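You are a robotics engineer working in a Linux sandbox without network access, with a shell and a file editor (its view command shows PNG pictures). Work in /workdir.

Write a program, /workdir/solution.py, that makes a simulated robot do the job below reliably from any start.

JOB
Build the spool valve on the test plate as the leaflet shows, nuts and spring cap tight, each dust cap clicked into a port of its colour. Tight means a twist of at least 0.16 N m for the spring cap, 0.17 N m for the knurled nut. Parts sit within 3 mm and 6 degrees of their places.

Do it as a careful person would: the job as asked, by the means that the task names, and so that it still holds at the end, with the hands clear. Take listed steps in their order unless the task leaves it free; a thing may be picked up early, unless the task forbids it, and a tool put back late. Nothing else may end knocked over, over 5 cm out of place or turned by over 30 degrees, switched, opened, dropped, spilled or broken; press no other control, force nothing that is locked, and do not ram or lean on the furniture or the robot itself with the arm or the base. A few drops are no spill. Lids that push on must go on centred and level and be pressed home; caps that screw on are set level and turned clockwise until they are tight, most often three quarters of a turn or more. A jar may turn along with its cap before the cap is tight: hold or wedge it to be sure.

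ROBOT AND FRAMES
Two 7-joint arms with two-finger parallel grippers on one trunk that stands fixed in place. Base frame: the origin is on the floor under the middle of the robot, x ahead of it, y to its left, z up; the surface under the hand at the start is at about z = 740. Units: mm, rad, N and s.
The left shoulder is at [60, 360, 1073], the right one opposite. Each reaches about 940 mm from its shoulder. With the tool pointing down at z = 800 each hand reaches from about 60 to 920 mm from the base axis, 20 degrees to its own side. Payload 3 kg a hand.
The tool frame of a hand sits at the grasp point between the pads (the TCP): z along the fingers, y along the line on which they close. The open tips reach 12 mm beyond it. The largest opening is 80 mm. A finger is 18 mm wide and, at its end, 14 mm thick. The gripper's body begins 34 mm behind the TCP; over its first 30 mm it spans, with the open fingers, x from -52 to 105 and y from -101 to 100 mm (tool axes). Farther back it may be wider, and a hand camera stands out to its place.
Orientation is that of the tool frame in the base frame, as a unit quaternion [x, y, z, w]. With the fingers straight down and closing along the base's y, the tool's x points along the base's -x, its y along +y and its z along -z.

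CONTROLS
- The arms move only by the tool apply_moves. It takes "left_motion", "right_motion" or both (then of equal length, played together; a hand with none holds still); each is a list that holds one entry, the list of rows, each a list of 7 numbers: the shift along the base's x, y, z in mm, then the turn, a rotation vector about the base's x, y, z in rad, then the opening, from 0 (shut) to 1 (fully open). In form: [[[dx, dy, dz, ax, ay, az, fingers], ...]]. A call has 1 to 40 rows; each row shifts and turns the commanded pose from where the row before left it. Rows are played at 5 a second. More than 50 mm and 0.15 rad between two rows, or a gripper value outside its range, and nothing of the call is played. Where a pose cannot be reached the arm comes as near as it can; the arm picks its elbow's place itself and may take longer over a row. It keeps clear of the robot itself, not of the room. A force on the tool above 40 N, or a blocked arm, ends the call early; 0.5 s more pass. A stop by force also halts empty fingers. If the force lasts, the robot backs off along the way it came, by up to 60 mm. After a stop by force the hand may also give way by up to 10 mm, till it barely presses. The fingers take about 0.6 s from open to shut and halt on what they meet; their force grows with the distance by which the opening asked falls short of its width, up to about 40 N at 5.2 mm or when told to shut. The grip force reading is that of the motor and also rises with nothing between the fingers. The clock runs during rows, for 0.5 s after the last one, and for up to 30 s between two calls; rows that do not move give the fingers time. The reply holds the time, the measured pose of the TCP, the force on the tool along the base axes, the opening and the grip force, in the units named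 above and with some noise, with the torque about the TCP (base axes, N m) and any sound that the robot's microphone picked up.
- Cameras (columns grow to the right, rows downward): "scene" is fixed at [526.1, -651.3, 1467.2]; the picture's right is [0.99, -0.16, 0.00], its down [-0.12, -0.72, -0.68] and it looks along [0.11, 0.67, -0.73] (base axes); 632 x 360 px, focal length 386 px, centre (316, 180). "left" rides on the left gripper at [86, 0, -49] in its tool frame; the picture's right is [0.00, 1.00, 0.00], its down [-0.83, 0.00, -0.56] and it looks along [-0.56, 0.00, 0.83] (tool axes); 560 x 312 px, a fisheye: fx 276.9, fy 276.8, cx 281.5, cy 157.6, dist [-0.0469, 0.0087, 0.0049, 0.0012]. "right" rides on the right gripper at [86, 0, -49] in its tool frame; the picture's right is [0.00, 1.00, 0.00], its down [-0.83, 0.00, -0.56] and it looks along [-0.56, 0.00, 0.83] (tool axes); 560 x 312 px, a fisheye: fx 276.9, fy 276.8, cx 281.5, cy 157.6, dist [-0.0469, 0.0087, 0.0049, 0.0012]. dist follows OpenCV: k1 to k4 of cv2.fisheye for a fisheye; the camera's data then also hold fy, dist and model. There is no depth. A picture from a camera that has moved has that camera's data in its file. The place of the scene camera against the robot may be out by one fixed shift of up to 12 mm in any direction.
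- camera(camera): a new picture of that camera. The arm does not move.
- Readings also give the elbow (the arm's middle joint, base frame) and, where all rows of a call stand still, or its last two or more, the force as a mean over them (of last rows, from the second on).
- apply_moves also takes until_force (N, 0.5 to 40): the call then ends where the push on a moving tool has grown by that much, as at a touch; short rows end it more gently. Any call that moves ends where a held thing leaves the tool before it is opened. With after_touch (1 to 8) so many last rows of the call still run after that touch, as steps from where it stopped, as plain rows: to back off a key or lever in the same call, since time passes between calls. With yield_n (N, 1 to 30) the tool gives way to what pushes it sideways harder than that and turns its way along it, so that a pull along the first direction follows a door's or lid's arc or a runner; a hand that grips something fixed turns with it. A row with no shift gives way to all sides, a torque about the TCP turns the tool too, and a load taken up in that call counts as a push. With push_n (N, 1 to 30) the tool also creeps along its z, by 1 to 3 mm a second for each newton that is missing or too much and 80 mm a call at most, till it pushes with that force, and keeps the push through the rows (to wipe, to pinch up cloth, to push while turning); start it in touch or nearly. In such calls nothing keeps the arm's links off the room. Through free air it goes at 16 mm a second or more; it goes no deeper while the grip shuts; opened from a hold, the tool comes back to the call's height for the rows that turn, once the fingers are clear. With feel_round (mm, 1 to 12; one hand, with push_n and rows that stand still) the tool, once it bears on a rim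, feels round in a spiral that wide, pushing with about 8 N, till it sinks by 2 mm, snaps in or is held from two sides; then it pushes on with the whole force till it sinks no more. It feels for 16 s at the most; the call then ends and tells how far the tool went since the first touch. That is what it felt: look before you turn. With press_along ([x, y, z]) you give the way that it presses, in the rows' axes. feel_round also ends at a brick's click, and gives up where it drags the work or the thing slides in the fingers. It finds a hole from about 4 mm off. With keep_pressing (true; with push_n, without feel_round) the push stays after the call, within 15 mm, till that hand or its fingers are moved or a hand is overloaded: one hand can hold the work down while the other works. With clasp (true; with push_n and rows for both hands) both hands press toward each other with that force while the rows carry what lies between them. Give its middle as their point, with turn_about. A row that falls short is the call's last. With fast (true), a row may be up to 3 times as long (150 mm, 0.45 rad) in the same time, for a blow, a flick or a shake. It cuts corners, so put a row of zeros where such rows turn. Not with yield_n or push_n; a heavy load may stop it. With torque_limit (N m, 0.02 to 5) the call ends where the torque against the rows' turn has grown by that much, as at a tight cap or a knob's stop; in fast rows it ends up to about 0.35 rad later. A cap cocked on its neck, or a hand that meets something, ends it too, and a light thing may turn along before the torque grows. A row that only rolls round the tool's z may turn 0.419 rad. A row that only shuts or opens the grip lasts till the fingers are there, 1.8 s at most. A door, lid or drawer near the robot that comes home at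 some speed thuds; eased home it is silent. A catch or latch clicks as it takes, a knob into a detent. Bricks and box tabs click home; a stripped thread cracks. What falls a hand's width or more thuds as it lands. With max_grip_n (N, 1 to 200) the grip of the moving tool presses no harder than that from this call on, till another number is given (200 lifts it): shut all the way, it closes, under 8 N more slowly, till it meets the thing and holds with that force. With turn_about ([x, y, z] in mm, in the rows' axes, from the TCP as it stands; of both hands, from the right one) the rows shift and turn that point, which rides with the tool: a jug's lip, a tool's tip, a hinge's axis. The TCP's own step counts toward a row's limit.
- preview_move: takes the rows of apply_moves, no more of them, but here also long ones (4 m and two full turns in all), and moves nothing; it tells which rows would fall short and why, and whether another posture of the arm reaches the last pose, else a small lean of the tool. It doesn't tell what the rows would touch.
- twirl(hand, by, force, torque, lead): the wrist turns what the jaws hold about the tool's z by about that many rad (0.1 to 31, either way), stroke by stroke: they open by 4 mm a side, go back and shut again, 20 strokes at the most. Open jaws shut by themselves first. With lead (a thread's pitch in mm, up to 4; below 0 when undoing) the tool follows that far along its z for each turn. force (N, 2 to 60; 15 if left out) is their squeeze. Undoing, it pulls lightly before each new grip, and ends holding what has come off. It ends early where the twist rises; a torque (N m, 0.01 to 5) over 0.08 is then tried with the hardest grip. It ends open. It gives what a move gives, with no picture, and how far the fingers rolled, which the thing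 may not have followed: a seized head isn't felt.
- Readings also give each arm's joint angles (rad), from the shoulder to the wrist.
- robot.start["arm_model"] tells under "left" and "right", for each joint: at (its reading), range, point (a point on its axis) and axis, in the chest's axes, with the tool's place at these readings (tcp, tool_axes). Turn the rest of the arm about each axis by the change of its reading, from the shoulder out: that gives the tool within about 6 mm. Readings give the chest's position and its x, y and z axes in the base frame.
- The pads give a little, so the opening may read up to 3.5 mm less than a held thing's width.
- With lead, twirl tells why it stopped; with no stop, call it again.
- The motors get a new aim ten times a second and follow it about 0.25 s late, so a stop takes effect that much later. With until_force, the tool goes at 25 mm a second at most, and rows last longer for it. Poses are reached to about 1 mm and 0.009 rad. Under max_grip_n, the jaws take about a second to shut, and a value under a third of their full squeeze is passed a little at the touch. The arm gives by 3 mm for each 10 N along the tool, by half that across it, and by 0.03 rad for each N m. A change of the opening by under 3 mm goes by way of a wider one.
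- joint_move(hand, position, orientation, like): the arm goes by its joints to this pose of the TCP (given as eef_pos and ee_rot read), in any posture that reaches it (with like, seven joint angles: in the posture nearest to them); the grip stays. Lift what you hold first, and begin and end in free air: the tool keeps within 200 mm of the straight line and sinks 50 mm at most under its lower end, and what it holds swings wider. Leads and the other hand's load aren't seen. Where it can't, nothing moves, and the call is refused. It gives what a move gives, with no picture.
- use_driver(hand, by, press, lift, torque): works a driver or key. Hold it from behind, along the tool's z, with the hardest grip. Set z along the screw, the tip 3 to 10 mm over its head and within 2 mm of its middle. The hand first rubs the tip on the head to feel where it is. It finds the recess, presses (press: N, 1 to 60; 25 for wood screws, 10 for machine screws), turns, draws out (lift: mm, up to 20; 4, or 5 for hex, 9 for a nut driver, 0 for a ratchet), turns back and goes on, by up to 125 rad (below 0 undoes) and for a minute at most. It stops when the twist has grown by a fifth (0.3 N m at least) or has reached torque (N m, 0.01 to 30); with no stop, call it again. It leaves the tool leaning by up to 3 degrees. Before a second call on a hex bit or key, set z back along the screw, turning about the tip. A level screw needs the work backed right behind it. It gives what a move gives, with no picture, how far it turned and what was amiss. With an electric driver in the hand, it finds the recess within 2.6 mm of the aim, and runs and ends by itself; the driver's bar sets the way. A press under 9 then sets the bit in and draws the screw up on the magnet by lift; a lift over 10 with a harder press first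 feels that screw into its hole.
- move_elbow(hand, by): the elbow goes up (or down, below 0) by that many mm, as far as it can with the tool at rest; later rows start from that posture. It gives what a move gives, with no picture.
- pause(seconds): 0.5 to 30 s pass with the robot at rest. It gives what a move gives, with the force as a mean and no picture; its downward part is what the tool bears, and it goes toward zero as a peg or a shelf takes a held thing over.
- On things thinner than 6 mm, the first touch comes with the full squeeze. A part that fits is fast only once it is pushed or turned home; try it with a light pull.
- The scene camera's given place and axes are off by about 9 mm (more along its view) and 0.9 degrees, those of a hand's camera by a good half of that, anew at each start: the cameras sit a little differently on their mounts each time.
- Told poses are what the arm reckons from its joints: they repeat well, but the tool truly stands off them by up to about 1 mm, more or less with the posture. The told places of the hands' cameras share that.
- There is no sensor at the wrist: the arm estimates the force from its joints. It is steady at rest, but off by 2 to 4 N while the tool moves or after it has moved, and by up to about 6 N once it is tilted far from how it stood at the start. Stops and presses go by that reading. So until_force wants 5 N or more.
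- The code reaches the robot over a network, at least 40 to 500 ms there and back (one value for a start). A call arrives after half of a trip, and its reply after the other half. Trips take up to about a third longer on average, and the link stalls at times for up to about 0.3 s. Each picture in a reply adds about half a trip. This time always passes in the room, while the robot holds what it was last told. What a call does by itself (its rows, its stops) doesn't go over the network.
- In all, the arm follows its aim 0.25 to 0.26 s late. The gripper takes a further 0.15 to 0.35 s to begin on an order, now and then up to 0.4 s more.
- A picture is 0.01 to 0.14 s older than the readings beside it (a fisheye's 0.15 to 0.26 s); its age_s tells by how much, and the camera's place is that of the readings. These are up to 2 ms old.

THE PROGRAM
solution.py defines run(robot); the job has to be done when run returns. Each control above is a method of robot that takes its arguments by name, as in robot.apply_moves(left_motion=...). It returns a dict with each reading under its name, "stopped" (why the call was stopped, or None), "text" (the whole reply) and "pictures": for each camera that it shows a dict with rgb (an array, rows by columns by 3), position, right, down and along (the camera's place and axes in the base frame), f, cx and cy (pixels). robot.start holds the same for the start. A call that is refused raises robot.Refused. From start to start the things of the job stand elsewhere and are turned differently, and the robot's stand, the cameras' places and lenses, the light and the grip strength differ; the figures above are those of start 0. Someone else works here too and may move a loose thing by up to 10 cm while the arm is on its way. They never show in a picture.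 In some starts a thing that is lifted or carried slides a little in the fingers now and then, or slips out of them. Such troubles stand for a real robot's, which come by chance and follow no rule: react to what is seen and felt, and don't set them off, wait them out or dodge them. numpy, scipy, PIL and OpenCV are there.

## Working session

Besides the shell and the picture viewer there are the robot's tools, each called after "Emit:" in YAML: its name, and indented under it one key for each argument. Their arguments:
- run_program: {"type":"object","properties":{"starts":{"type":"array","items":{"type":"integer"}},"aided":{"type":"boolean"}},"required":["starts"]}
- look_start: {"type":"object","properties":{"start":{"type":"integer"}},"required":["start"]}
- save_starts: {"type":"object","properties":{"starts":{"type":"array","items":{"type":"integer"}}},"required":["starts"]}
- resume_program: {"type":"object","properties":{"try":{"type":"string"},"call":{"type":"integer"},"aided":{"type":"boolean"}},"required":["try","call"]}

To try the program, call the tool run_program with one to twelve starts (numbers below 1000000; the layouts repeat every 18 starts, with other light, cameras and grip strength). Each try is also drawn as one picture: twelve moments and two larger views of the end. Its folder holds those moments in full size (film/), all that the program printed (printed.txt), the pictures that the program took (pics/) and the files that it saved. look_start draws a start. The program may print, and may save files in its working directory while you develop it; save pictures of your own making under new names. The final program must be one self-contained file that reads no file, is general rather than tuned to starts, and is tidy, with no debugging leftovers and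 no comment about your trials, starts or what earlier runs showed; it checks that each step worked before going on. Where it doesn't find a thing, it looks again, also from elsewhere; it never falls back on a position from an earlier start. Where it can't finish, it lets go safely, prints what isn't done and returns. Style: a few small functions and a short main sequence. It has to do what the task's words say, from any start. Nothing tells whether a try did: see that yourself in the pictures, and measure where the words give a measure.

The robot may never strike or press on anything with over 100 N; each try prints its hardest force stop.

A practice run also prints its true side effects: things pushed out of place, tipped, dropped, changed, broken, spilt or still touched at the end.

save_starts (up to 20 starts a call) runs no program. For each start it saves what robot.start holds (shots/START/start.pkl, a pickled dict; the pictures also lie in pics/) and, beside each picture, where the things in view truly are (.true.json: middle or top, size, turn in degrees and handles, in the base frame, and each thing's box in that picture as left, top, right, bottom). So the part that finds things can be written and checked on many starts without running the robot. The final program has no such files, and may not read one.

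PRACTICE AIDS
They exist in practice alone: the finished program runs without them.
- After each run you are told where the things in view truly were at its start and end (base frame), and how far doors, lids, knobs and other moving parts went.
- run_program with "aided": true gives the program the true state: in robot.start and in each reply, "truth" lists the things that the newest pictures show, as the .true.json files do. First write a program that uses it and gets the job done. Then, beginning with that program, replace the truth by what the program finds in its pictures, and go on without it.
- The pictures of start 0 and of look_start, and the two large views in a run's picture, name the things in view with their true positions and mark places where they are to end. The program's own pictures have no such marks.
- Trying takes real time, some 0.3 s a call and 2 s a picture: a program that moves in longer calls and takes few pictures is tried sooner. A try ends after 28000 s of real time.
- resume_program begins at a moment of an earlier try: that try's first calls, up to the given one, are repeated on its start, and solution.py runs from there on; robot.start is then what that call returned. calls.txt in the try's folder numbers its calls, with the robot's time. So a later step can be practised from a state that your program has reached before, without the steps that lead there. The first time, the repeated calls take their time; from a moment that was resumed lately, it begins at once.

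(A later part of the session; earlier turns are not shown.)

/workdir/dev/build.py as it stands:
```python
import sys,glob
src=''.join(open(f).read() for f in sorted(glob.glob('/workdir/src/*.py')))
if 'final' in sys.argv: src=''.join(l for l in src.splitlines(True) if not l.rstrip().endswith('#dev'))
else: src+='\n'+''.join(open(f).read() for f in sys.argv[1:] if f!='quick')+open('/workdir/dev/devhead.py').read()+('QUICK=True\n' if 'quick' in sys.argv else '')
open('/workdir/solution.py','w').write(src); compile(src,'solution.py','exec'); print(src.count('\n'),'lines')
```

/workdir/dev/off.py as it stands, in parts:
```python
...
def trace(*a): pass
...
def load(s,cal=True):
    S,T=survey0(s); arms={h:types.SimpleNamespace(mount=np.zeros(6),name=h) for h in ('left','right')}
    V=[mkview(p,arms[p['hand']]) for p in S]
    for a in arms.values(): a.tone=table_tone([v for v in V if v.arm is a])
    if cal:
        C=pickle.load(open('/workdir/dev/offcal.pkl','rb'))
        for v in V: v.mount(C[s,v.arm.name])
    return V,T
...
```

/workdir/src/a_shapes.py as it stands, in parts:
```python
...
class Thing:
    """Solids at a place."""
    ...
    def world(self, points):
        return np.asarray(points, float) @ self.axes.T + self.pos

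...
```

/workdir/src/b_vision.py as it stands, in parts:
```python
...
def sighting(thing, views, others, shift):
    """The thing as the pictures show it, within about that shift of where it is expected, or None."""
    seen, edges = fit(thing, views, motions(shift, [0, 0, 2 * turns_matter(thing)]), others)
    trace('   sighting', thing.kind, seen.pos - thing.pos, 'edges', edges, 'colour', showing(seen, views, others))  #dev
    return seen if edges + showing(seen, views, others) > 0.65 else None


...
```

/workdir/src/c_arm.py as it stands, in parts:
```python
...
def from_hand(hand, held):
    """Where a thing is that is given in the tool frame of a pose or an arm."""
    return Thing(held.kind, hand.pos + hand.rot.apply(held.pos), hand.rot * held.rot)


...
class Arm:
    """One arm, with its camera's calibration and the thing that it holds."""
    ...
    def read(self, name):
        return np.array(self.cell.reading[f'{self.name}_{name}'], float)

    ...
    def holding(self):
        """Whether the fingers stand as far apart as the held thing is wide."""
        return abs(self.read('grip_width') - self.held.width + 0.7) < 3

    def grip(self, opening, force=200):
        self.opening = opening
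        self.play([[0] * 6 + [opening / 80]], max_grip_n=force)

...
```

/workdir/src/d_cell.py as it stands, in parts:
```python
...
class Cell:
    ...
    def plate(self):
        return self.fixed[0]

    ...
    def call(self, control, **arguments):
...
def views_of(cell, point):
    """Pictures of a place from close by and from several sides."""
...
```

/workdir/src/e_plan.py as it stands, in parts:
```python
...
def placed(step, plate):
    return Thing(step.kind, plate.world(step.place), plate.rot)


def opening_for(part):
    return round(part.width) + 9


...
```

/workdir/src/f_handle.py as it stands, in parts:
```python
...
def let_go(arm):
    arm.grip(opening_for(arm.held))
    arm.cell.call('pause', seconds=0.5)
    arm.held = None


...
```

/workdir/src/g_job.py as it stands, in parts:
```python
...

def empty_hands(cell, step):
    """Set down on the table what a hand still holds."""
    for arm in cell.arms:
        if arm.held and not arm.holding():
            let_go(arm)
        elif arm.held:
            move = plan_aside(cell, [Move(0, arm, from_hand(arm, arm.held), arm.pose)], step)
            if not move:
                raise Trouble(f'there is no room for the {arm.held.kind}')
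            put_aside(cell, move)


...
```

```bash
cd /workdir && python3 - <<'EOF'
p='src/g_job.py'; s=open(p).read()
old=s[s.index('        if arm.held and not arm.holding():'):s.index('        elif arm.held:')]
new='''        if arm.held and not arm.holding():
            lost = from_hand(arm, arm.held)
            let_go(arm)
            if lost.kind == step.kind and np.linalg.norm((lost.pos - placed(step, cell.plate).pos)[:2]) < 10:
                look_in_place(cell, step)
'''
s=s.replace(old,new)
s=s.replace('''def empty_hands(cell, step):''','''def look_in_place(cell, step):
    """A part that was lost right over its place may have fallen into it; if so, it is to be taken from there."""
    part = Thing(step.kind, cell.plate.world([*step.place[:2], step.lands]), cell.plate.rot)
    seen = sighting(part, views_of(cell, part.middle), cell.things, [0, 0, 2])
    if seen:
        cell.loose.append(seen)


def empty_hands(cell, step):''')
open(p,'w').write(s)
EOF
cat > dev/x3.py <<'EOF'
import os
DROP = dict(left=None, done=set(), rng=np.random.default_rng(os.getpid()))
_play, _assemble = Arm.play, assemble
def play(self, rows, **options):
    if self.held and DROP['left'] is not None and self.opening == 0 and not options:
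        if len(rows) > DROP['left']:
            rows = [list(r) for r in (rows + rows[-1:] * 0)[:DROP['left'] + 2]]
            for r in rows[-2:]: r[6] = opening_for(self.held) / 80
            DROP['left'] = None
            _play(self, rows); self.cell.call('pause', seconds=1.0); self.grip(0); trace('DROPPED', self.held.kind, from_hand(self, self.held).pos)
            return 'dropped'
        DROP['left'] -= len(rows)
    return _play(self, rows, **options)
def assemble(cell, step):
    DROP['left'] = None
    if step not in DROP['done'] and DROP['rng'].random() < CHANCE.get(step.kind, 0.4): DROP['left'] = int(DROP['rng'].integers(3, 20))
    DROP['done'].add(step)
    try: return _assemble(cell, step)
    finally: DROP['left'] = None
CHANCE = dict(body=0.7, sleeve=0.7, spool=0.7, seat=0.7, spring=0.7, cap=0.7)
Arm.play = play
EOF
python3 dev/build.py quick dev/x3.py
```

```text
1381 lines
```

Emit:
run_program:
  starts: [2,5,6,9,10,11,12,13,14,15]
  aided: true

```text
start 2: the program ran to its end; ended at 1018 s after 576 calls; force stops 0; side effects: none; picture: runs/021_start2/film.png
truly, at the start (base frame, mm): valve body middle [685.0, 189.0, 779.0], turned -43.0 degrees; bronze sleeve middle [770.0, 35.0, 784.0], turned 6.0 degrees; passed spool middle [445.0, 274.0, 790.0], turned -114.0 degrees; spring seat middle [538.0, -131.0, 750.0], turned -31.0 degrees; coil spring middle [654.0, 320.0, 753.0], turned -125.0 degrees; spring cap middle [721.0, -195.0, 775.0], turned -6.0 degrees; knurled nut middle [401.0, -95.0, 748.0], turned 42.0 degrees; knurled nut middle [414.0, -300.0, 748.0], turned 71.0 degrees; red dust cap middle [643.0, -391.0, 751.0], turned -15.0 degrees; yellow dust cap middle [666.0, -147.0, 751.0], turned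 -139.0 degrees; yellow dust cap middle [483.0, -82.0, 751.0], turned -87.0 degrees; green dust cap middle [508.0, -247.0, 751.0], turned 140.0 degrees; plug holder middle [561.0, -305.0, 750.0], turned -90.0 degrees
truly, at the end (base frame, mm): valve body middle [652.0, -30.0, 804.0], turned -90.0 degrees; bronze sleeve middle [652.0, -30.0, 809.0], turned -34.0 degrees; passed spool middle [651.0, -30.0, 815.0], turned -128.0 degrees; spring seat middle [619.0, -115.0, 776.0], turned 152.0 degrees; coil spring middle [654.0, 320.0, 753.0], turned -125.0 degrees; spring cap middle [721.0, -195.0, 775.0], turned -6.0 degrees; knurled nut middle [651.0, -88.0, 790.0], turned -39.0 degrees; knurled nut middle [651.0, 28.0, 790.0], turned 107.0 degrees; red dust cap middle [643.0, -391.0, 751.0], turned -15.0 degrees; yellow dust cap middle [666.0, -147.0, 751.0], turned -139.0 degrees; yellow dust cap middle [483.0, -82.0, 751.0], turned -87.0 degrees; green dust cap middle [508.0, -247.0, 751.0], turned 140.0 degrees; plug holder middle [561.0, -305.0, 750.0], turned -90.0 degrees
Mishap: the left arm did not get to [651. -30. 876.]: dropped.
Mishap: the left arm did not get to [651. -88. 876.]: dropped.
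Mishap: the right arm did not get to [651.  28. 876.]: dropped.
Mishap: the right arm did not get to [651. -30. 952.]: dropped.
Mishap: the right arm did not get to [651. -30. 900.]: stopped in row 10 (right hand): the held thing left the tool; the commanded pose is now the measured one.
Mishap: there is no way to take the seat.
Mishap: there is no way to take the seat.
Mishap: there is no way to take the seat.
Mishap: there is no way to take the seat.
Mishap: there is no way to take the seat.
Mishap: there is no way to take the seat.
Mishap: there is no way to take the seat.
Stopped, as the seat could not be put in. Not done: seat, spring, cap, red, yellow, yellow, green.

start 5: the program ran to its end; ended at 331 s after 207 calls; force stops 0; side effects: none; picture: runs/021_start5/film.png
truly, at the start (base frame, mm): valve body middle [475.0, 217.0, 779.0], turned 143.0 degrees; bronze sleeve middle [765.0, 59.0, 784.0], turned -172.0 degrees; passed spool middle [653.0, 240.0, 790.0], turned -79.0 degrees; spring seat middle [772.0, 120.0, 750.0], turned 30.0 degrees; coil spring middle [848.0, 58.0, 753.0], turned 158.0 degrees; spring cap middle [811.0, -9.0, 775.0], turned 148.0 degrees; knurled nut middle [860.0, -151.0, 748.0], turned 170.0 degrees; knurled nut middle [502.0, -314.0, 748.0], turned 119.0 degrees; red dust cap middle [799.0, -290.0, 751.0], turned 113.0 degrees; yellow dust cap middle [740.0, -193.0, 751.0], turned -106.0 degrees; yellow dust cap middle [530.0, -402.0, 751.0], turned -33.0 degrees; green dust cap middle [658.0, -446.0, 751.0], turned 148.0 degrees; plug holder middle [611.0, -305.0, 750.0], turned -90.0 degrees
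truly, at the end (base frame, mm): valve body middle [475.0, 217.0, 779.0], turned 143.0 degrees; bronze sleeve middle [491.0, -30.0, 784.0], turned 166.0 degrees; passed spool middle [653.0, 240.0, 790.0], turned -79.0 degrees; spring seat middle [772.0, 120.0, 750.0], turned 30.0 degrees; coil spring middle [848.0, 58.0, 753.0], turned 158.0 degrees; spring cap middle [402.0, 59.0, 775.0], turned 95.0 degrees; knurled nut middle [490.0, -150.0, 748.0], turned -146.0 degrees; knurled nut middle [502.0, -314.0, 748.0], turned 119.0 degrees; red dust cap middle [799.0, -290.0, 751.0], turned 113.0 degrees; yellow dust cap middle [740.0, -193.0, 751.0], turned -106.0 degrees; yellow dust cap middle [530.0, -402.0, 751.0], turned -33.0 degrees; green dust cap middle [658.0, -446.0, 751.0], turned 148.0 degrees; plug holder middle [611.0, -305.0, 750.0], turned -90.0 degrees
Mishap: the left arm did not get to [ 400.  390. 1060.]: stopped in row 8 (left hand): the arm was blocked; the commanded pose is now the measured one.
Mishap: the left arm did not get to [ 400.  390. 1060.]: stopped in row 4 (left hand): the arm was blocked (forearm on something outside); the commanded pose is now the measured one.
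Mishap: the left arm did not get to [ 400.  390. 1060.]: stopped in row 3 (left hand): the arm was blocked; the commanded pose is now the measured one.
Mishap: the left arm did not get to [ 400.  390. 1060.]: stopped in row 3 (left hand): the arm was blocked (forearm on something outside); the commanded pose is now the measured one.
Mishap: the left arm did not get to [ 400.  390. 1060.]: stopped in row 3 (left hand): the arm was blocked (forearm on something outside); the commanded pose is now the measured one.
Mishap: the left arm did not get to [ 400.  390. 1060.]: stopped in row 3 (left hand): the arm was blocked (forearm on something outside); the commanded pose is now the measured one.
Mishap: the left arm did not get to [ 400.  390. 1060.]: stopped in row 3 (left hand): the arm was blocked (forearm on something outside); the commanded pose is now the measured one.
Mishap: the left arm did not get to [ 400.  390. 1060.]: stopped in row 3 (left hand): the arm was blocked (forearm on something outside); the commanded pose is now the measured one.
Stopped, as the body could not be put in. Not done: body, nut, nut, sleeve, spool, seat, spring, cap, red, yellow, yellow, green.

start 6: the program ran to its end; ended at 874 s after 392 calls; force stops 0; side effects: none; picture: runs/021_start6/film.png
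truly, at the start (base frame, mm): valve body middle [737.0, 297.0, 779.0], turned 81.0 degrees; bronze sleeve middle [652.0, 115.0, 784.0], turned 71.0 degrees; passed spool middle [651.0, 337.0, 790.0], turned -93.0 degrees; spring seat middle [584.0, 172.0, 750.0], turned 85.0 degrees; coil spring middle [495.0, -23.0, 753.0], turned 27.0 degrees; spring cap middle [772.0, -150.0, 775.0], turned -10.0 degrees; knurled nut middle [836.0, -207.0, 748.0], turned -35.0 degrees; knurled nut middle [498.0, -324.0, 748.0], turned 85.0 degrees; red dust cap middle [825.0, -133.0, 751.0], turned -8.0 degrees; yellow dust cap middle [834.0, -13.0, 751.0], turned 73.0 degrees; yellow dust cap middle [744.0, -243.0, 751.0], turned -10.0 degrees; green dust cap middle [613.0, -146.0, 751.0], turned -44.0 degrees; plug holder middle [611.0, -305.0, 750.0], turned -90.0 degrees
truly, at the end (base frame, mm): valve body middle [759.0, 122.0, 770.0], turned 72.0 degrees; bronze sleeve middle [652.0, 115.0, 784.0], turned 71.0 degrees; passed spool middle [651.0, 337.0, 790.0], turned -93.0 degrees; spring seat middle [584.0, 172.0, 750.0], turned 85.0 degrees; coil spring middle [495.0, -23.0, 753.0], turned 27.0 degrees; spring cap middle [772.0, -150.0, 775.0], turned -10.0 degrees; knurled nut middle [432.0, -121.0, 748.0], turned 47.0 degrees; knurled nut middle [498.0, -324.0, 748.0], turned 85.0 degrees; red dust cap middle [825.0, -133.0, 751.0], turned -8.0 degrees; yellow dust cap middle [834.0, -13.0, 751.0], turned 73.0 degrees; yellow dust cap middle [744.0, -243.0, 751.0], turned -10.0 degrees; green dust cap middle [613.0, -146.0, 751.0], turned -44.0 degrees; plug holder middle [611.0, -305.0, 750.0], turned -90.0 degrees
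Mishap: the left arm did not get to [702. -30. 876.]: dropped.
Mishap: the fingers did not shut on the body.
Mishap: the fingers met something at the body.
Mishap: the fingers met something at the body.
Mishap: the fingers did not shut on the body.
Mishap: there is no way to take the body.
Mishap: there is no way to take the body.
Mishap: there is no way to take the body.
Stopped, as the body could not be put in. Not done: body, nut, nut, sleeve, spool, seat, spring, cap, red, yellow, yellow, green.

start 9: the program ran to its end; ended at 391 s after 194 calls; force stops 0; side effects: none; picture: runs/021_start9/film.png
truly, at the start (base frame, mm): valve body middle [577.0, 411.0, 779.0], turned 8.0 degrees; bronze sleeve middle [693.0, 350.0, 784.0], turned 54.0 degrees; passed spool middle [492.0, 282.0, 790.0], turned -123.0 degrees; spring seat middle [708.0, -144.0, 750.0], turned -117.0 degrees; coil spring middle [581.0, 228.0, 753.0], turned 93.0 degrees; spring cap middle [356.0, -233.0, 775.0], turned -7.0 degrees; knurled nut middle [742.0, 0.0, 748.0], turned -37.0 degrees; knurled nut middle [495.0, -331.0, 748.0], turned 91.0 degrees; red dust cap middle [465.0, -237.0, 751.0], turned -74.0 degrees; yellow dust cap middle [537.0, 135.0, 751.0], turned 167.0 degrees; yellow dust cap middle [637.0, -362.0, 751.0], turned 37.0 degrees; green dust cap middle [732.0, 60.0, 751.0], turned -123.0 degrees; plug holder middle [561.0, -255.0, 750.0], turned -90.0 degrees
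truly, at the end (base frame, mm): valve body middle [651.0, 20.0, 804.0], turned -90.0 degrees; bronze sleeve middle [693.0, 350.0, 784.0], turned 54.0 degrees; passed spool middle [492.0, 282.0, 790.0], turned -123.0 degrees; spring seat middle [708.0, -144.0, 750.0], turned -117.0 degrees; coil spring middle [581.0, 228.0, 753.0], turned 93.0 degrees; spring cap middle [356.0, -233.0, 775.0], turned -7.0 degrees; knurled nut middle [753.0, -97.0, 753.0], turned 89.0 degrees; knurled nut middle [495.0, -331.0, 748.0], turned 91.0 degrees; red dust cap middle [465.0, -237.0, 751.0], turned -74.0 degrees; yellow dust cap middle [537.0, 135.0, 751.0], turned 167.0 degrees; yellow dust cap middle [637.0, -362.0, 751.0], turned 37.0 degrees; green dust cap middle [732.0, 60.0, 751.0], turned -123.0 degrees; plug holder middle [561.0, -255.0, 750.0], turned -90.0 degrees
Mishap: the left arm did not get to [651. -37. 875.]: dropped.
Mishap: there is no way to take the nut.
Mishap: there is no way to take the nut.
Mishap: there is no way to take the nut.
Mishap: there is no way to take the nut.
Mishap: there is no way to take the nut.
Mishap: there is no way to take the nut.
Mishap: there is no way to take the nut.
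Stopped, as the nut could not be put in. Not done: nut, nut, sleeve, spool, seat, spring, cap, red, yellow, yellow, green.

start 10: the program ran to its end; ended at 1030 s after 561 calls; force stops 0; side effects: none; picture: runs/021_start10/film.png
truly, at the start (base frame, mm): valve body middle [797.0, 244.0, 779.0], turned 172.0 degrees; bronze sleeve middle [616.0, 326.0, 784.0], turned 106.0 degrees; passed spool middle [552.0, 266.0, 790.0], turned -111.0 degrees; spring seat middle [599.0, 175.0, 750.0], turned -99.0 degrees; coil spring middle [801.0, 343.0, 753.0], turned 126.0 degrees; spring cap middle [761.0, 126.0, 775.0], turned 128.0 degrees; knurled nut middle [424.0, -191.0, 748.0], turned -66.0 degrees; knurled nut middle [475.0, -114.0, 748.0], turned -16.0 degrees; red dust cap middle [741.0, -195.0, 751.0], turned 179.0 degrees; yellow dust cap middle [719.0, -158.0, 751.0], turned 82.0 degrees; yellow dust cap middle [755.0, -132.0, 751.0], turned 9.0 degrees; green dust cap middle [557.0, 25.0, 751.0], turned 155.0 degrees; plug holder middle [611.0, -255.0, 750.0], turned -90.0 degrees
truly, at the end (base frame, mm): valve body middle [701.0, 20.0, 804.0], turned 90.0 degrees; bronze sleeve middle [616.0, 326.0, 784.0], turned 106.0 degrees; passed spool middle [552.0, 266.0, 790.0], turned -111.0 degrees; spring seat middle [599.0, 175.0, 750.0], turned -99.0 degrees; coil spring middle [801.0, 343.0, 753.0], turned 126.0 degrees; spring cap middle [761.0, 126.0, 775.0], turned 128.0 degrees; knurled nut middle [424.0, -191.0, 748.0], turned -66.0 degrees; knurled nut middle [197.0, 123.0, 58.0], turned -180.0 degrees; red dust cap middle [741.0, -195.0, 751.0], turned 179.0 degrees; yellow dust cap middle [719.0, -158.0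, 751.0], turned 82.0 degrees; yellow dust cap middle [755.0, -132.0, 751.0], turned 9.0 degrees; green dust cap middle [557.0, 25.0, 751.0], turned 155.0 degrees; plug holder middle [611.0, -255.0, 750.0], turned -90.0 degrees
Mishap: the left arm did not get to [700. -39. 875.]: stopped in row 14 (left hand): the held thing left the tool; the commanded pose is now the measured one.
Mishap: the nut is not to be had.
Mishap: the nut is not to be had.
Mishap: the nut is not to be had.
Mishap: the nut is not to be had.
Mishap: the nut is not to be had.
Mishap: the nut is not to be had.
Mishap: the nut is not to be had.
Stopped, as the nut could not be put in. Not done: nut, nut, sleeve, spool, seat, spring, cap, red, yellow, yellow, green.

start 11: the program ran to its end; ended at 1332 s after 797 calls; force stops 0; side effects: none; picture: runs/021_start11/film.png
truly, at the start (base frame, mm): valve body middle [594.0, 146.0, 779.0], turned 40.0 degrees; bronze sleeve middle [566.0, 422.0, 784.0], turned 106.0 degrees; passed spool middle [529.0, 271.0, 790.0], turned -122.0 degrees; spring seat middle [734.0, -68.0, 750.0], turned -66.0 degrees; coil spring middle [616.0, 298.0, 753.0], turned 157.0 degrees; spring cap middle [389.0, -311.0, 775.0], turned 82.0 degrees; knurled nut middle [472.0, 29.0, 748.0], turned 165.0 degrees; knurled nut middle [726.0, -135.0, 748.0], turned -62.0 degrees; red dust cap middle [519.0, -170.0, 751.0], turned 146.0 degrees; yellow dust cap middle [494.0, -108.0, 751.0], turned 100.0 degrees; yellow dust cap middle [626.0, -359.0, 751.0], turned -136.0 degrees; green dust cap middle [729.0, -181.0, 751.0], turned 178.0 degrees; plug holder middle [561.0, -305.0, 750.0], turned -90.0 degrees
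truly, at the end (base frame, mm): valve body middle [651.0, -30.0, 804.0], turned 91.0 degrees; spring cap middle [651.0, -30.0, 868.0], turned 105.0 degrees; knurled nut middle [651.0, -88.0, 790.0], turned 143.0 degrees; knurled nut middle [651.0, 28.0, 790.0], turned -127.0 degrees; red dust cap middle [581.0, 45.0, 767.0], turned 146.0 degrees; yellow dust cap middle [581.0, -5.0, 767.0], turned 123.0 degrees; yellow dust cap middle [597.0, -298.0, 750.0], turned -90.0 degrees; green dust cap middle [729.0, -181.0, 751.0], turned 178.0 degrees; plug holder middle [561.0, -305.0, 750.0], turned -90.0 degrees
Mishap: the fingers did not shut on the nut.
Mishap: the right arm did not get to [ 727. -135.  788.]: dropped.
Mishap: the left arm did not get to [652. -30. 951.]: dropped.
Mishap: the left arm did not get to [617. 297. 792.]: dropped.
Mishap: the right arm did not get to [ 519. -169.  795.]: dropped.
Mishap: the right arm did not get to [582. -55. 875.]: dropped.
Mishap: there is no way to take the yellow.
Mishap: there is no way to take the yellow.
Mishap: there is no way to take the yellow.
Mishap: there is no way to take the yellow.
Mishap: there is no way to take the yellow.
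Mishap: there is no way to take the yellow.
Mishap: there is no way to take the yellow.
Stopped, as the yellow could not be put in. Not done: yellow, green.

start 12: the program ran to its end; ended at 302 s after 186 calls; force stops 0; side effects: none; picture: runs/021_start12/film.png
truly, at the start (base frame, mm): valve body middle [735.0, 199.0, 779.0], turned 121.0 degrees; bronze sleeve middle [794.0, 6.0, 784.0], turned 21.0 degrees; passed spool middle [633.0, 294.0, 790.0], turned -121.0 degrees; spring seat middle [519.0, -193.0, 750.0], turned -44.0 degrees; coil spring middle [425.0, 192.0, 753.0], turned -135.0 degrees; spring cap middle [751.0, -283.0, 775.0], turned 152.0 degrees; knurled nut middle [570.0, -91.0, 748.0], turned 14.0 degrees; knurled nut middle [800.0, -44.0, 748.0], turned 177.0 degrees; red dust cap middle [659.0, -414.0, 751.0], turned -108.0 degrees; yellow dust cap middle [669.0, -195.0, 760.0], turned -156.0 degrees; yellow dust cap middle [564.0, -473.0, 751.0], turned -86.0 degrees; green dust cap middle [824.0, -148.0, 751.0], turned 173.0 degrees; plug holder middle [611.0, -355.0, 750.0], turned -90.0 degrees
truly, at the end (base frame, mm): valve body middle [735.0, 199.0, 779.0], turned 121.0 degrees; bronze sleeve middle [431.0, -80.0, 784.0], turned 62.0 degrees; passed spool middle [633.0, 294.0, 790.0], turned -121.0 degrees; spring seat middle [519.0, -193.0, 750.0], turned -44.0 degrees; coil spring middle [425.0, 192.0, 753.0], turned -135.0 degrees; spring cap middle [751.0, -283.0, 775.0], turned 152.0 degrees; knurled nut middle [566.0, -91.0, 748.0], turned 14.0 degrees; knurled nut middle [592.0, -68.0, 754.0], turned 46.0 degrees; red dust cap middle [659.0, -414.0, 751.0], turned -108.0 degrees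; yellow dust cap middle [669.0, -195.0, 760.0], turned -156.0 degrees; yellow dust cap middle [564.0, -473.0, 751.0], turned -86.0 degrees; green dust cap middle [824.0, -148.0, 751.0], turned 173.0 degrees; plug holder middle [611.0, -355.0, 750.0], turned -90.0 degrees
Mishap: the right arm did not get to [491.   9. 795.]: stopped in row 14 (right hand): the held thing left the tool; the commanded pose is now the measured one.
Mishap: there is no way to take the nut.
Mishap: there is no way to take the nut.
Mishap: there is no way to take the nut.
Mishap: there is no way to take the nut.
Mishap: there is no way to take the nut.
Mishap: there is no way to take the nut.
Mishap: there is no way to take the nut.
Stopped, as the body could not be put in. Not done: body, nut, nut, sleeve, spool, seat, spring, cap, red, yellow, yellow, green.

start 13: the program ran to its end; ended at 472 s after 269 calls; force stops 0; side effects: none; picture: runs/021_start13/film.png
truly, at the start (base frame, mm): valve body middle [629.0, 11.0, 779.0], turned -89.0 degrees; bronze sleeve middle [723.0, 96.0, 784.0], turned -31.0 degrees; passed spool middle [759.0, 242.0, 790.0], turned -96.0 degrees; spring seat middle [870.0, 271.0, 750.0], turned 127.0 degrees; coil spring middle [675.0, 216.0, 753.0], turned -79.0 degrees; spring cap middle [864.0, -237.0, 775.0], turned 61.0 degrees; knurled nut middle [571.0, -176.0, 748.0], turned 107.0 degrees; knurled nut middle [844.0, -112.0, 748.0], turned 45.0 degrees; red dust cap middle [592.0, -459.0, 751.0], turned -121.0 degrees; yellow dust cap middle [766.0, -233.0, 750.0], turned 139.0 degrees; yellow dust cap middle [561.0, -259.0, 751.0], turned 105.0 degrees; green dust cap middle [805.0, -167.0, 751.0], turned -28.0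 degrees; plug holder middle [714.0, -359.0, 750.0], turned -118.0 degrees
truly, at the end (base frame, mm): valve body middle [659.0, -65.0, 787.0], turned -89.0 degrees; bronze sleeve middle [723.0, 96.0, 784.0], turned -31.0 degrees; passed spool middle [759.0, 242.0, 790.0], turned -96.0 degrees; spring seat middle [870.0, 271.0, 750.0], turned 127.0 degrees; coil spring middle [675.0, 216.0, 753.0], turned -79.0 degrees; spring cap middle [454.0, -200.0, 775.0], turned 91.0 degrees; knurled nut middle [571.0, -176.0, 748.0], turned 107.0 degrees; knurled nut middle [513.0, -80.0, 748.0], turned 75.0 degrees; red dust cap middle [592.0, -459.0, 751.0], turned -121.0 degrees; yellow dust cap middle [482.0, 41.0, 750.0], turned -136.0 degrees; yellow dust cap middle [561.0, -259.0, 751.0], turned 105.0 degrees; green dust cap middle [805.0, -167.0, 751.0], turned -28.0 degrees; plug holder middle [714.0, -359.0, 750.0], turned -118.0 degrees
Mishap: the right arm did not get to [752. -79. 876.]: dropped.
Mishap: the left arm did not get to [ 400.  390. 1060.]: stopped in row 14 (left hand): the arm was blocked (forearm on something outside); the commanded pose is now the measured one.
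Mishap: the left arm did not get to [ 400.  390. 1060.]: stopped in row 3 (left hand): the arm was blocked (forearm on something outside); the commanded pose is now the measured one.
Mishap: the left arm did not get to [ 400.  390. 1060.]: stopped in row 3 (left hand): the arm was blocked (forearm on something outside); the commanded pose is now the measured one.
Mishap: the left arm did not get to [ 400.  390. 1060.]: stopped in row 3 (left hand): the arm was blocked (forearm on something outside); the commanded pose is now the measured one.
Mishap: the left arm did not get to [ 400.  390. 1060.]: stopped in row 3 (left hand): the arm was blocked (forearm on something outside); the commanded pose is now the measured one.
Mishap: the left arm did not get to [ 400.  390. 1060.]: stopped in row 3 (left hand): the arm was blocked (forearm on something outside); the commanded pose is now the measured one.
Mishap: the left arm did not get to [ 400.  390. 1060.]: stopped in row 3 (left hand): the arm was blocked (forearm on something outside); the commanded pose is now the measured one.
Stopped, as the body could not be put in. Not done: body, nut, nut, sleeve, spool, seat, spring, cap, red, yellow, yellow, green.

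start 14: the program ran to its end; ended at 737 s after 422 calls; force stops 0; side effects: none; picture: runs/021_start14/film.png
truly, at the start (base frame, mm): valve body middle [734.0, 106.0, 779.0], turned -177.0 degrees; bronze sleeve middle [747.0, 33.0, 784.0], turned 158.0 degrees; passed spool middle [562.0, 153.0, 790.0], turned -109.0 degrees; spring seat middle [630.0, 179.0, 750.0], turned 6.0 degrees; coil spring middle [414.0, 25.0, 753.0], turned 137.0 degrees; spring cap middle [694.0, -247.0, 775.0], turned 18.0 degrees; knurled nut middle [484.0, -382.0, 748.0], turned -48.0 degrees; knurled nut middle [528.0, -169.0, 748.0], turned -52.0 degrees; red dust cap middle [672.0, -332.0, 751.0], turned -7.0 degrees; yellow dust cap middle [760.0, -135.0, 751.0], turned 89.0 degrees; yellow dust cap middle [569.0, -410.0, 751.0], turned 35.0 degrees; green dust cap middle [545.0, -223.0, 751.0], turned 69.0 degrees; plug holder middle [580.0, -328.0, 750.0], turned -73.0 degrees
truly, at the end (base frame, mm): valve body middle [651.0, -80.0, 804.0], turned 90.0 degrees; bronze sleeve middle [411.0, -110.0, 784.0], turned -78.0 degrees; passed spool middle [562.0, 153.0, 790.0], turned -109.0 degrees; spring seat middle [630.0, 179.0, 750.0], turned 6.0 degrees; coil spring middle [414.0, 25.0, 753.0], turned 137.0 degrees; spring cap middle [694.0, -247.0, 775.0], turned 18.0 degrees; knurled nut middle [528.0, -298.0, 753.0], turned -73.0 degrees; knurled nut middle [528.0, -169.0, 748.0], turned -52.0 degrees; red dust cap middle [672.0, -332.0, 751.0], turned -7.0 degrees; yellow dust cap middle [760.0, -135.0, 751.0], turned 89.0 degrees; yellow dust cap middle [569.0, -410.0, 751.0], turned 35.0 degrees; green dust cap middle [545.0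, -223.0, 751.0], turned 69.0 degrees; plug holder middle [580.0, -328.0, 750.0], turned -73.0 degrees
Mishap: the left arm did not get to [440. -80. 863.]: stopped in row 11 (left hand): the held thing left the tool; the commanded pose is now the measured one.
Mishap: the left arm did not get to [650. -80. 875.]: dropped.
Mishap: the right arm did not get to [ 650. -138.  875.]: dropped.
Mishap: there is no way to take the nut.
Mishap: there is no way to take the nut.
Mishap: there is no way to take the nut.
Mishap: there is no way to take the nut.
Mishap: there is no way to take the nut.
Mishap: there is no way to take the nut.
Mishap: there is no way to take the nut.
Stopped, as the nut could not be put in. Not done: nut, nut, sleeve, spool, seat, spring, cap, red, yellow, yellow, green.

start 15: the program ran to its end; ended at 2070 s after 1033 calls; force stops 0; side effects: none; picture: runs/021_start15/film.png
truly, at the start (base frame, mm): valve body middle [854.0, -3.0, 779.0], turned -54.0 degrees; bronze sleeve middle [560.0, 143.0, 784.0], turned 58.0 degrees; passed spool middle [691.0, 135.0, 790.0], turned -105.0 degrees; spring seat middle [824.0, 175.0, 750.0], turned 129.0 degrees; coil spring middle [642.0, 71.0, 753.0], turned 10.0 degrees; spring cap middle [855.0, -279.0, 775.0], turned 8.0 degrees; knurled nut middle [598.0, -337.0, 748.0], turned 177.0 degrees; knurled nut middle [662.0, -215.0, 748.0], turned -136.0 degrees; red dust cap middle [685.0, -262.0, 751.0], turned 26.0 degrees; yellow dust cap middle [845.0, -156.0, 751.0], turned 121.0 degrees; yellow dust cap middle [576.0, -282.0, 751.0], turned 44.0 degrees; green dust cap middle [640.0, -40.0, 751.0], turned 39.0 degrees; plug holder middle [715.0, -378.0, 750.0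], turned -91.0 degrees
truly, at the end (base frame, mm): valve body middle [751.0, -80.0, 804.0], turned -89.0 degrees; spring cap middle [751.0, -80.0, 868.0], turned -45.0 degrees; knurled nut middle [751.0, -138.0, 790.0], turned 53.0 degrees; knurled nut middle [751.0, -22.0, 790.0], turned -159.0 degrees; red dust cap middle [681.0, -5.0, 767.0], turned 4.0 degrees; yellow dust cap middle [681.0, -105.0, 767.0], turned 95.0 degrees; yellow dust cap middle [681.0, -55.0, 767.0], turned 6.0 degrees; green dust cap middle [555.0, -50.0, 751.0], turned 151.0 degrees; plug holder middle [715.0, -378.0, 750.0], turned -91.0 degrees
Mishap: the fingers did not shut on the nut.
Mishap: the right arm did not get to [751. -79. 951.]: dropped.
Mishap: the left arm did not get to [751. -79. 902.]: dropped.
Mishap: the right arm did not get to [751. -79. 919.]: dropped.
Mishap: the right arm did not get to [751. -79. 978.]: dropped.
Mishap: the yellow has slipped.
Mishap: the yellow has slipped.
Mishap: the right arm did not get to [ 680. -157.  875.]: dropped.
Mishap: there is no way to take the green.
Mishap: there is no way to take the green.
Mishap: there is no way to take the green.
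Mishap: there is no way to take the green.
Mishap: there is no way to take the green.
Mishap: there is no way to take the green.
Mishap: there is no way to take the green.
Stopped, as the green could not be put in. Not done: green.
```

```bash
cd /workdir; grep -n "blocked" runs/021_start5/log.txt | head -2 | cut -c1-250; n=$(grep "blocked" runs/021_start5/log.txt | head -1 | sed 's/.*#\([0-9]*\).*/\1/'); awk -v n=$n '$1>n-8 && $1<=n+3' runs/021_start5/joints.txt | cut -d' ' -f1-40 | sed 's/ r \[.*//' ; echo; n=$(grep "blocked" runs/021_start13/log.txt | head -1 | sed 's/.*#\([0-9]*\).*/\1/'); awk -v n=$n '$1>n-12 && $1<=n+3' runs/021_start13/joints.txt | sed 's/ r \[.*//'; python3 - <<'EOF'
import pickle,glob
import numpy as np
np.set_printoptions(precision=3,suppress=True)
s=pickle.load(open(sorted(glob.glob('/workdir/shots/*/start.pkl'))[0],'rb'))
print(s['arm_model']['left'])
EOF
```

```text
46:262s/446/58 #167   >  {} l [399.5 207.4 950.1] F [0.6, -0.3, 1.6] T 0.08 w 51.60 ['the left forearm leant on something, up to 33 N', 'stopped in row 8 (left hand): the arm was blocked']
47:262s/446/58 #167 TROUBLE the left arm did not get to [ 400.  390. 1060.]: stopped in row 8 (left hand): the arm was blocked; the commanded pose is now the measured one
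160 apply_moves l [400.  59. 812.] y-90 p25 el [ 272.  376. 1321.] q [-0.37  0.52  0.86  2.67 -0.31 -0.06 -0.88]
161 apply_moves l [401.  58. 812.] y-90 p25 el [ 273.  376. 1320.] q [-0.37  0.52  0.86  2.66 -0.31 -0.06 -0.88]
162 apply_moves l [402.  58. 804.] y-90 p25 el [ 279.  372. 1315.] q [-0.33  0.54  0.81  2.65 -0.31 -0.08 -0.88]
163 apply_moves l [401.  59. 804.] y-90 p25 el [ 278.  372. 1316.] q [-0.33  0.54  0.81  2.66 -0.31 -0.08 -0.88]
164 pause l [401.  59. 804.] y-90 p25 el [ 278.  372. 1316.] q [-0.33  0.54  0.81  2.66 -0.31 -0.08 -0.88]
165 apply_moves l [401.  59. 816.] y-90 p25 el [ 270.  378. 1322.] q [-0.39  0.51  0.88  2.67 -0.31 -0.05 -0.87]
166 apply_moves l [401.  59. 864.] y-90 p25 el [ 235.  407. 1345.] q [-0.7   0.45  1.21  2.7  -0.3   0.08 -0.84]
167 apply_moves l [400. 207. 950.] y-50 p13 el [  54.  476. 1378.] q [-2.13  0.51  2.39  2.9  -0.48  0.47 -0.16]
168 pause l [399. 208. 950.] y-50 p13 el [  54.  476. 1378.] q [-2.13  0.51  2.39  2.9  -0.48  0.47 -0.16]
170 pause l [399. 208. 950.] y-50 p13 el [  54.  476. 1378.] q [-2.13  0.51  2.39  2.9  -0.48  0.47 -0.16]

223 apply_moves l [ 400.  390. 1060.] y0 p0 el [ -63.  337. 1375.] q [-0.15 -0.65  0.06  2.71  0.04  1.08 -0.12]
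224 joint_move l [ 400.  390. 1060.] y0 p0 el [ -63.  337. 1375.] q [-0.15 -0.65  0.06  2.71  0.04  1.08 -0.12]
225 apply_moves l [480.  42. 833.] y23 p-0 el [ 240.  290. 1336.] q [ 0.19  0.39  0.43  2.29 -0.33  0.51  1.28]
226 pause l [480.  42. 833.] y23 p-0 el [ 240.  290. 1336.] q [ 0.19  0.39  0.43  2.29 -0.33  0.51  1.28]
228 apply_moves l [483.  46. 833.] y-77 p-0 el [ 263.  327. 1326.] q [-0.1   0.47  0.69  2.27 -0.56  0.57 -0.32]
229 pause l [483.  46. 833.] y-77 p-0 el [ 263.  327. 1326.] q [-0.1   0.47  0.69  2.27 -0.56  0.57 -0.32]
231 apply_moves l [488.  42. 832.] y-177 p-0 el [ 296.  372. 1299.] q [-0.34  0.63  0.94  2.22 -0.84  0.7  -1.88]
232 pause l [488.  42. 833.] y-177 p-0 el [ 296.  372. 1299.] q [-0.34  0.63  0.94  2.22 -0.84  0.7  -1.88]
234 apply_moves l [445. 206. 940.] y-93 p-0 el [ 116.  431. 1387.] q [-1.79  0.32  2.13  2.64 -0.42  0.71 -0.94]
235 pause l [445. 205. 940.] y-93 p-0 el [ 116.  431. 1387.] q [-1.78  0.32  2.13  2.64 -0.42  0.72 -0.94]
237 pause l [445. 205. 940.] y-93 p-0 el [ 116.  431. 1387.] q [-1.78  0.32  2.13  2.64 -0.42  0.72 -0.94]
{'at': [0.09058, 0.09425, 0.09599, 2.16491, -0.01134, 0.88261, 0.19443], 'range': [[-2.86234, 2.86234], [-1.72788, 1.72788], [-2.86234, 2.86234], [0.10472, 3.03687], [-2.86234, 2.86234], [-0.57596, 3.12414], [-3.64774, 2.07694]], 'point': [[60.0, 360.0, 0.0], [60.0, 360.0, 0.0], [89.6, 357.3, 314.6], [170.3, 342.0, 306.9], [513.0, 275.9, 126.8], [513.0, 275.9, 126.8], [599.4, 258.9, 19.9]], 'axis': [[0.0, 0.0, -1.0], [0.0904, 0.9959, 0.0], [-0.0937, 0.0085, -0.9956], [0.1851, 0.9827, -0.009], [-0.7582, 0.1486, 0.6349], [0.1922, 0.9814, -0.0002], [-0.0004, 0.0003, 1.0]], 'slides': [False, False, False, False, False, False, False], 'tcp': [599.5, 258.9, -80.1], 'tool_axes': [[-1.0, -0.0011, -0.0004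], [-0.0011, 1.0, -0.0003], [0.0004, -0.0003, -1.0]]}
```

View /workdir/runs/021_start5/film.png

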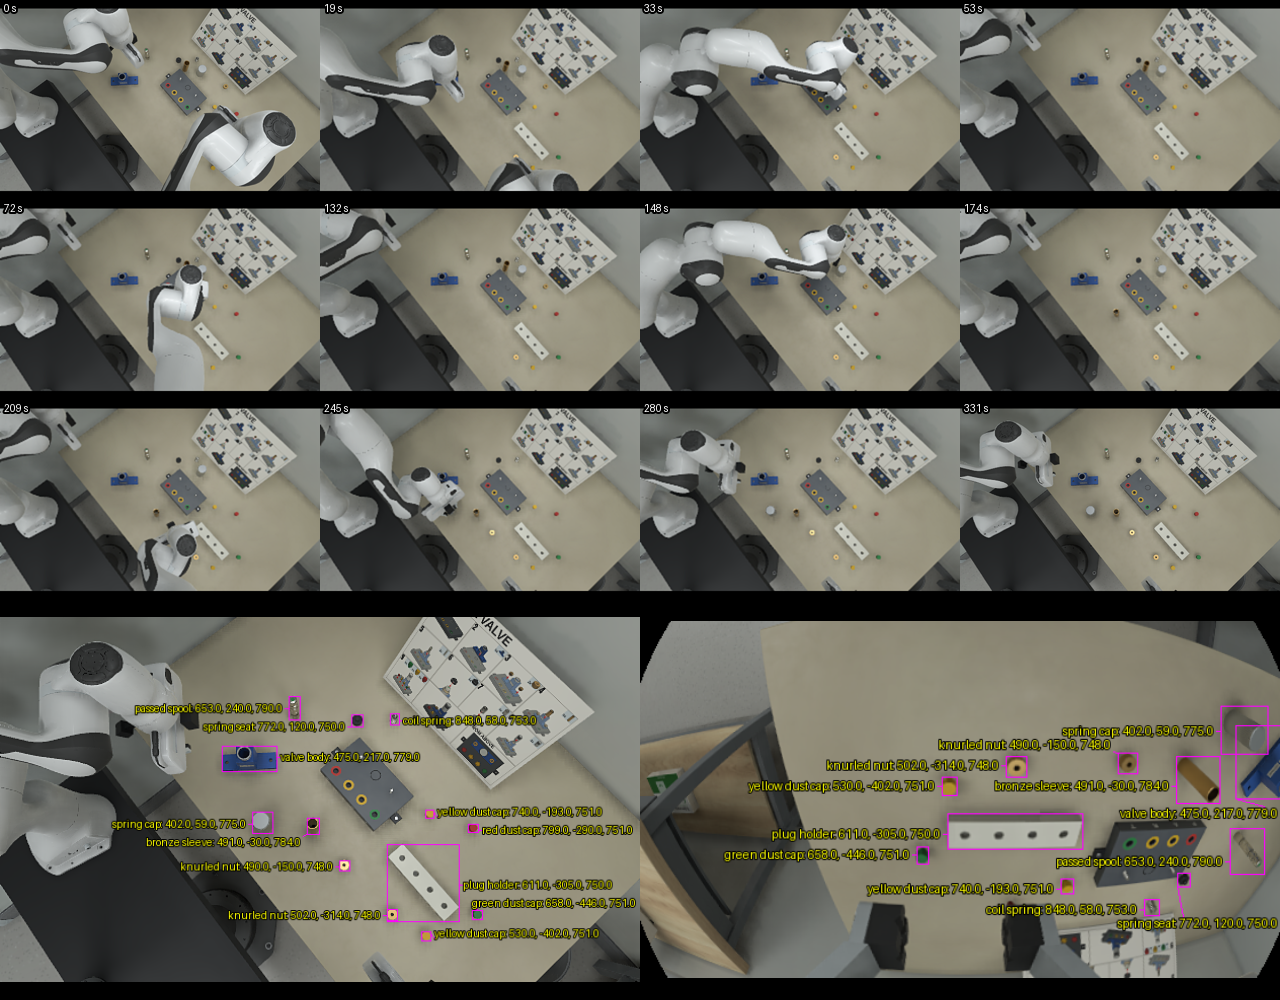

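```bash
cd /workdir && for s in 2 6 9 10 11 12 13 14 15; do echo "== $s"; awk '/DROPPED|held thing left the tool.\]/{f=1} f' runs/021_start$s/log.txt | grep "DROPPED\|examined\|ASIDE\|held thing left the tool.\]\|slipped\|TROUBLE the fingers" | sed 's/^[0-9]*s\/[0-9]*\/[0-9]* #[0-9]* //; s/  */ /g; s/stopped in row.*/NATURAL/' | cut -c1-170 | head -$([ $s = 6 ] && echo 6 || echo 22); done
```

```text
== 2
DROPPED body [650.54 -30.57 815.18]
DROPPED nut [525.89 -91.33 818.07]
[50] examined nut [518.75 -93.75 740. ] yaw 32.0 tilt 0.0 err [-0.25 -0.75 0. ] tilt 0 yaw 44.0 score 0.88 next [(np.float64(0.88), np.float64(1.0), 156), (np.float64(0.6
DROPPED nut [558.64 -99.63 802.94]
[71] examined nut [ 556.49 -101.54 765.57] yaw -80.8 tilt 0.0 err [-0.51 -0.54 0.57] tilt 0 yaw 99.0 score 1.00 next [(np.float64(1.0), np.float64(1.0), 121), (np.float64
DROPPED sleeve [501.47 10.93 778.44]
[92] examined sleeve [498.43 12.39 740. ] yaw -127.1 tilt 0.0 err [-0.57 0.39 -0.25] tilt 0 yaw -28.0 score 0.89 next [(np.float64(0.88), np.float64(1.0), 41), (np.float6
 > {} r [595.5 -78.2 878.8] F [0.2, -0.1, -0.3] T -0.27 w 0.00 ['NATURAL
[117] examined seat [ 615.21 -112.34 779.97] yaw -39.4 tilt 90.0 err [ 3.36 -3.22 3.97] tilt 138 yaw 152.0 score 0.67 next [(np.float64(0.66), np.float64(0.0), -171), (np
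== 6
DROPPED body [714.9 96.28 810.97]
[39] examined body [722.96 131.1 774.81] yaw -16.4 tilt 98.5 err [-0.26 0.35 -1.93] tilt 100 yaw 75.0 score 0.51 next [(np.float64(0.46), np.float64(-1.0), 157), (np.floa
ASIDE body [722.96 131.1 774.81] up False left y164 p0 > y-45 p-9 at [428.59 121.63 762.67] cost 4.1
TROUBLE the fingers did not shut on the body
[56] examined body [720.9 129.93 767.74] yaw -15.0 tilt 86.7 err [-1.65 0.25 -1.04] tilt 100 yaw 74.0 score 0.52 next [(np.float64(0.46), np.float64(-1.0), -18), (np.floa
ASIDE body [720.9 129.93 767.74] up False left y165 p0 > y-45 p3 at [428.59 121.63 762.67] cost 3.6
== 9
DROPPED nut [666.99 -31.74 850.16]
[40] examined nut [761.06 -96.93 752.2 ] yaw 177.6 tilt 90.0 err [ 0.07 0.41 -0.8 ] tilt 90 yaw 89.0 score 0.77 next [(np.float64(0.68), np.float64(0.0), -2), (np.float64
== 10
 > {} l [659.4 -51.8 824.5] F [-1.5, 0.6, 0.5] T 0.03 w 0.00 ['NATURAL
== 11
DROPPED nut [ 725.89 -135. 769.91]
[61] examined nut [ 726.73 -134.83 740. ] yaw 100.1 tilt 0.0 err [0.73 0.17 0. ] tilt 0 yaw -63.0 score 0.88 next [(np.float64(0.88), np.float64(1.0), 36), (np.float64(0.
DROPPED sleeve [590.81 294.83 795.08]
[82] examined sleeve [589.96 299.2 740. ] yaw 86.1 tilt 0.0 err [-0.04 -0.8 -0.25] tilt 0 yaw 96.0 score 0.85 next [(np.float64(0.82), np.float64(1.0), 63), (np.float64(0
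DROPPED spring [616.85 297.52 771. ]
[111] examined spring [616.58 296.82 740. ] yaw -156.9 tilt 0.0 err [-0.42 -1.18 -0.15] tilt 0 yaw 157.0 score 0.67 next [(np.float64(0.51), np.float64(0.0), 35), (np.flo
DROPPED red [ 519.82 -169.68 769.81]
[136] examined red [ 520.62 -169.56 740. ] yaw 40.0 tilt 0.0 err [0.62 0.44 0. ] tilt 0 yaw 146.0 score 1.08 next [(np.float64(1.08), np.float64(1.0), -38), (np.float64(1
DROPPED yellow [ 614.1 -269.94 778.55]
[161] examined yellow [ 608.92 -298.01 749.7 ] yaw -179.4 tilt 90.0 err [ 0.92 -0.12 -0.3 ] tilt 90 yaw -90.0 score 0.94 next [(np.float64(0.85), np.float64(1.0), -152), 
== 12
 > {} r [606.2 -11. 830.9] F [-1.9, 0.2, -0.7] T -0.05 w 0.00 ['NATURAL
[39] examined nut [599.57 -71.04 752.2 ] yaw 158.6 tilt 90.0 err [ 0.12 -0.12 -1.8 ] tilt 101 yaw 46.0 score 0.68 next [(np.float64(0.66), np.float64(0.0), -42), (np.floa
== 13
DROPPED body [738.55 -68.7 810.84]
[51] examined body [697.38 -64.24 787.51] yaw -179.5 tilt 90.0 err [-0.37 0.43 0.51] tilt 90 yaw -89.0 score 0.67 next [(np.float64(0.55), np.float64(0.4), -180), (np.flo
[54] examined yellow [491.49 33.13 749.7 ] yaw 132.6 tilt 90.0 err [ 2.04 0.23 -0.3 ] tilt 90 yaw -136.0 score 0.97 next [(np.float64(0.84), np.float64(0.0), -48), (np.fl
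== 14
 > {} l [643.4 -3.7 897.6] F [-1.1, 0.2, -1.8] T 0.00 w 0.00 ['NATURAL
[36] examined sleeve [704.97 16.34 753.8 ] yaw 0.5 tilt 90.0 err [-1.28 0.75 -0.2 ] tilt 90 yaw 91.0 score 0.69 next [(np.float64(0.67), np.float64(0.0), -179), (np.float
ASIDE body [732.68 105.72 740. ] up True left y3 p0 > y-90 p0 at [409.85 280.05 739.99] cost 0.8
ASIDE sleeve [704.97 16.34 753.8 ] up False left y-179 p0 > y-45 p0 at [ 440.94 -140.88 753.79] cost 3.5
[45] examined sleeve [377.06 -77.2 753.8 ] yaw -45.2 tilt 90.0 err [-1.14 -0.27 -0.2 ] tilt 90 yaw -135.0 score 0.70 next [(np.float64(0.7), np.float64(0.0), 135), (np.fl
ASIDE sleeve [377.06 -77.2 753.8 ] up False right y-45 p-50 > y75 p40 at [ 410. -109.95 739.99] cost 6.6
[51] examined sleeve [ 410.14 -110.84 740. ] yaw -58.1 tilt 0.0 err [-0.86 -0.84 -0.25] tilt 180 yaw -78.0 score 0.87 next [(np.float64(0.85), np.float64(1.0), -173), (np
DROPPED body [524.97 108.15 865.48]
[68] examined body [516.71 117.33 740. ] yaw -0.4 tilt 0.0 err [-1.29 1.33 -0.25] tilt 0 yaw 90.0 score 0.83 next [(np.float64(0.83), np.float64(1.0), 180), (np.float64(0
DROPPED nut [ 555.38 -274.91 785.91]
[89] examined nut [ 534.84 -296.29 752.2 ] yaw -162.8 tilt 90.0 err [-0.8 -0.66 -0.8 ] tilt 90 yaw -73.0 score 0.80 next [(np.float64(0.7), np.float64(0.0), 18), (np.floa
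== 15
DROPPED sleeve [694.83 -14.62 820.38]
[68] examined sleeve [689.6 -1.95 765.13] yaw 120.0 tilt 0.0 err [-0.4 0.05 -0.12] tilt 0 yaw 36.0 score 0.77 next [(np.float64(0.74), np.float64(1.0), -107), (np.float64
DROPPED seat [795.38 75.31 778.8 ]
[93] examined seat [795.36 78.04 740. ] yaw -165.5 tilt 0.0 err [ 0.36 0.04 -0.75] tilt 0 yaw 130.0 score 0.98 next [(np.float64(0.98), np.float64(1.0), 164), (np.float64
DROPPED spring [654.37 56.94 786.24]
[114] examined spring [653.42 56.48 740. ] yaw 18.6 tilt 0.0 err [ 0.42 -0.52 -0.15] tilt 0 yaw 7.0 score 0.66 next [(np.float64(0.65), np.float64(1.0), -83), (np.float64
DROPPED cap [610.42 -98.93 794.02]
[135] examined cap [591.45 -94.78 761.5 ] yaw 160.0 tilt 90.0 err [-0.5 0.84 -0.5 ] tilt 89 yaw 70.0 score 0.59 next [(np.float64(0.46), np.float64(0.0), 73), (np.float64
ASIDE cap [591.45 -94.78 761.5 ] up False right y160 p-50 > y75 p40 at [ 541.22 -109.56 740.13] cost 4.7
[141] examined cap [ 541.86 -108.73 740. ] yaw 119.8 tilt 0.0 err [-0.14 0.27 -1. ] tilt 0 yaw -30.0 score 0.64 next [(np.float64(0.61), np.float64(1.0), -78)]
 > {'until_force': 8} r [680.1 -54.2 798.4] F [-0.4, -0.8, -0.2] T -0.02 w 0.00 ['NATURAL
TROUBLE the yellow has slipped
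[170] examined yellow [659.49 -62.35 774.83] yaw -53.3 tilt 90.0 err [-0.94 -0.18 -0.17] tilt 90 yaw -143.0 score 0.95 next [(np.float64(0.89), np.float64(1.0), -174), (n
ASIDE yellow [659.49 -62.35 774.83] up False right y127 p-25 > y-45 p-25 at [ 549. -117.34 749.83] cost 7.0
TROUBLE the yellow has slipped
[188] examined yellow [ 551.76 -122.22 740. ] yaw 164.9 tilt 0.0 err [-0.24 0.78 0. ] tilt 0 yaw 61.0 score 1.04 next [(np.float64(1.04), np.float64(1.0), -124), (np.floa
DROPPED green [648.15 -63.55 825.84]
[213] examined green [554.14 -49.91 762. ] yaw -68.9 tilt 180.0 err [-0.86 0.09 0. ] tilt 180 yaw 151.0 score 0.88 next [(np.float64(0.87), np.float64(-1.0), 121), (np.fl
```

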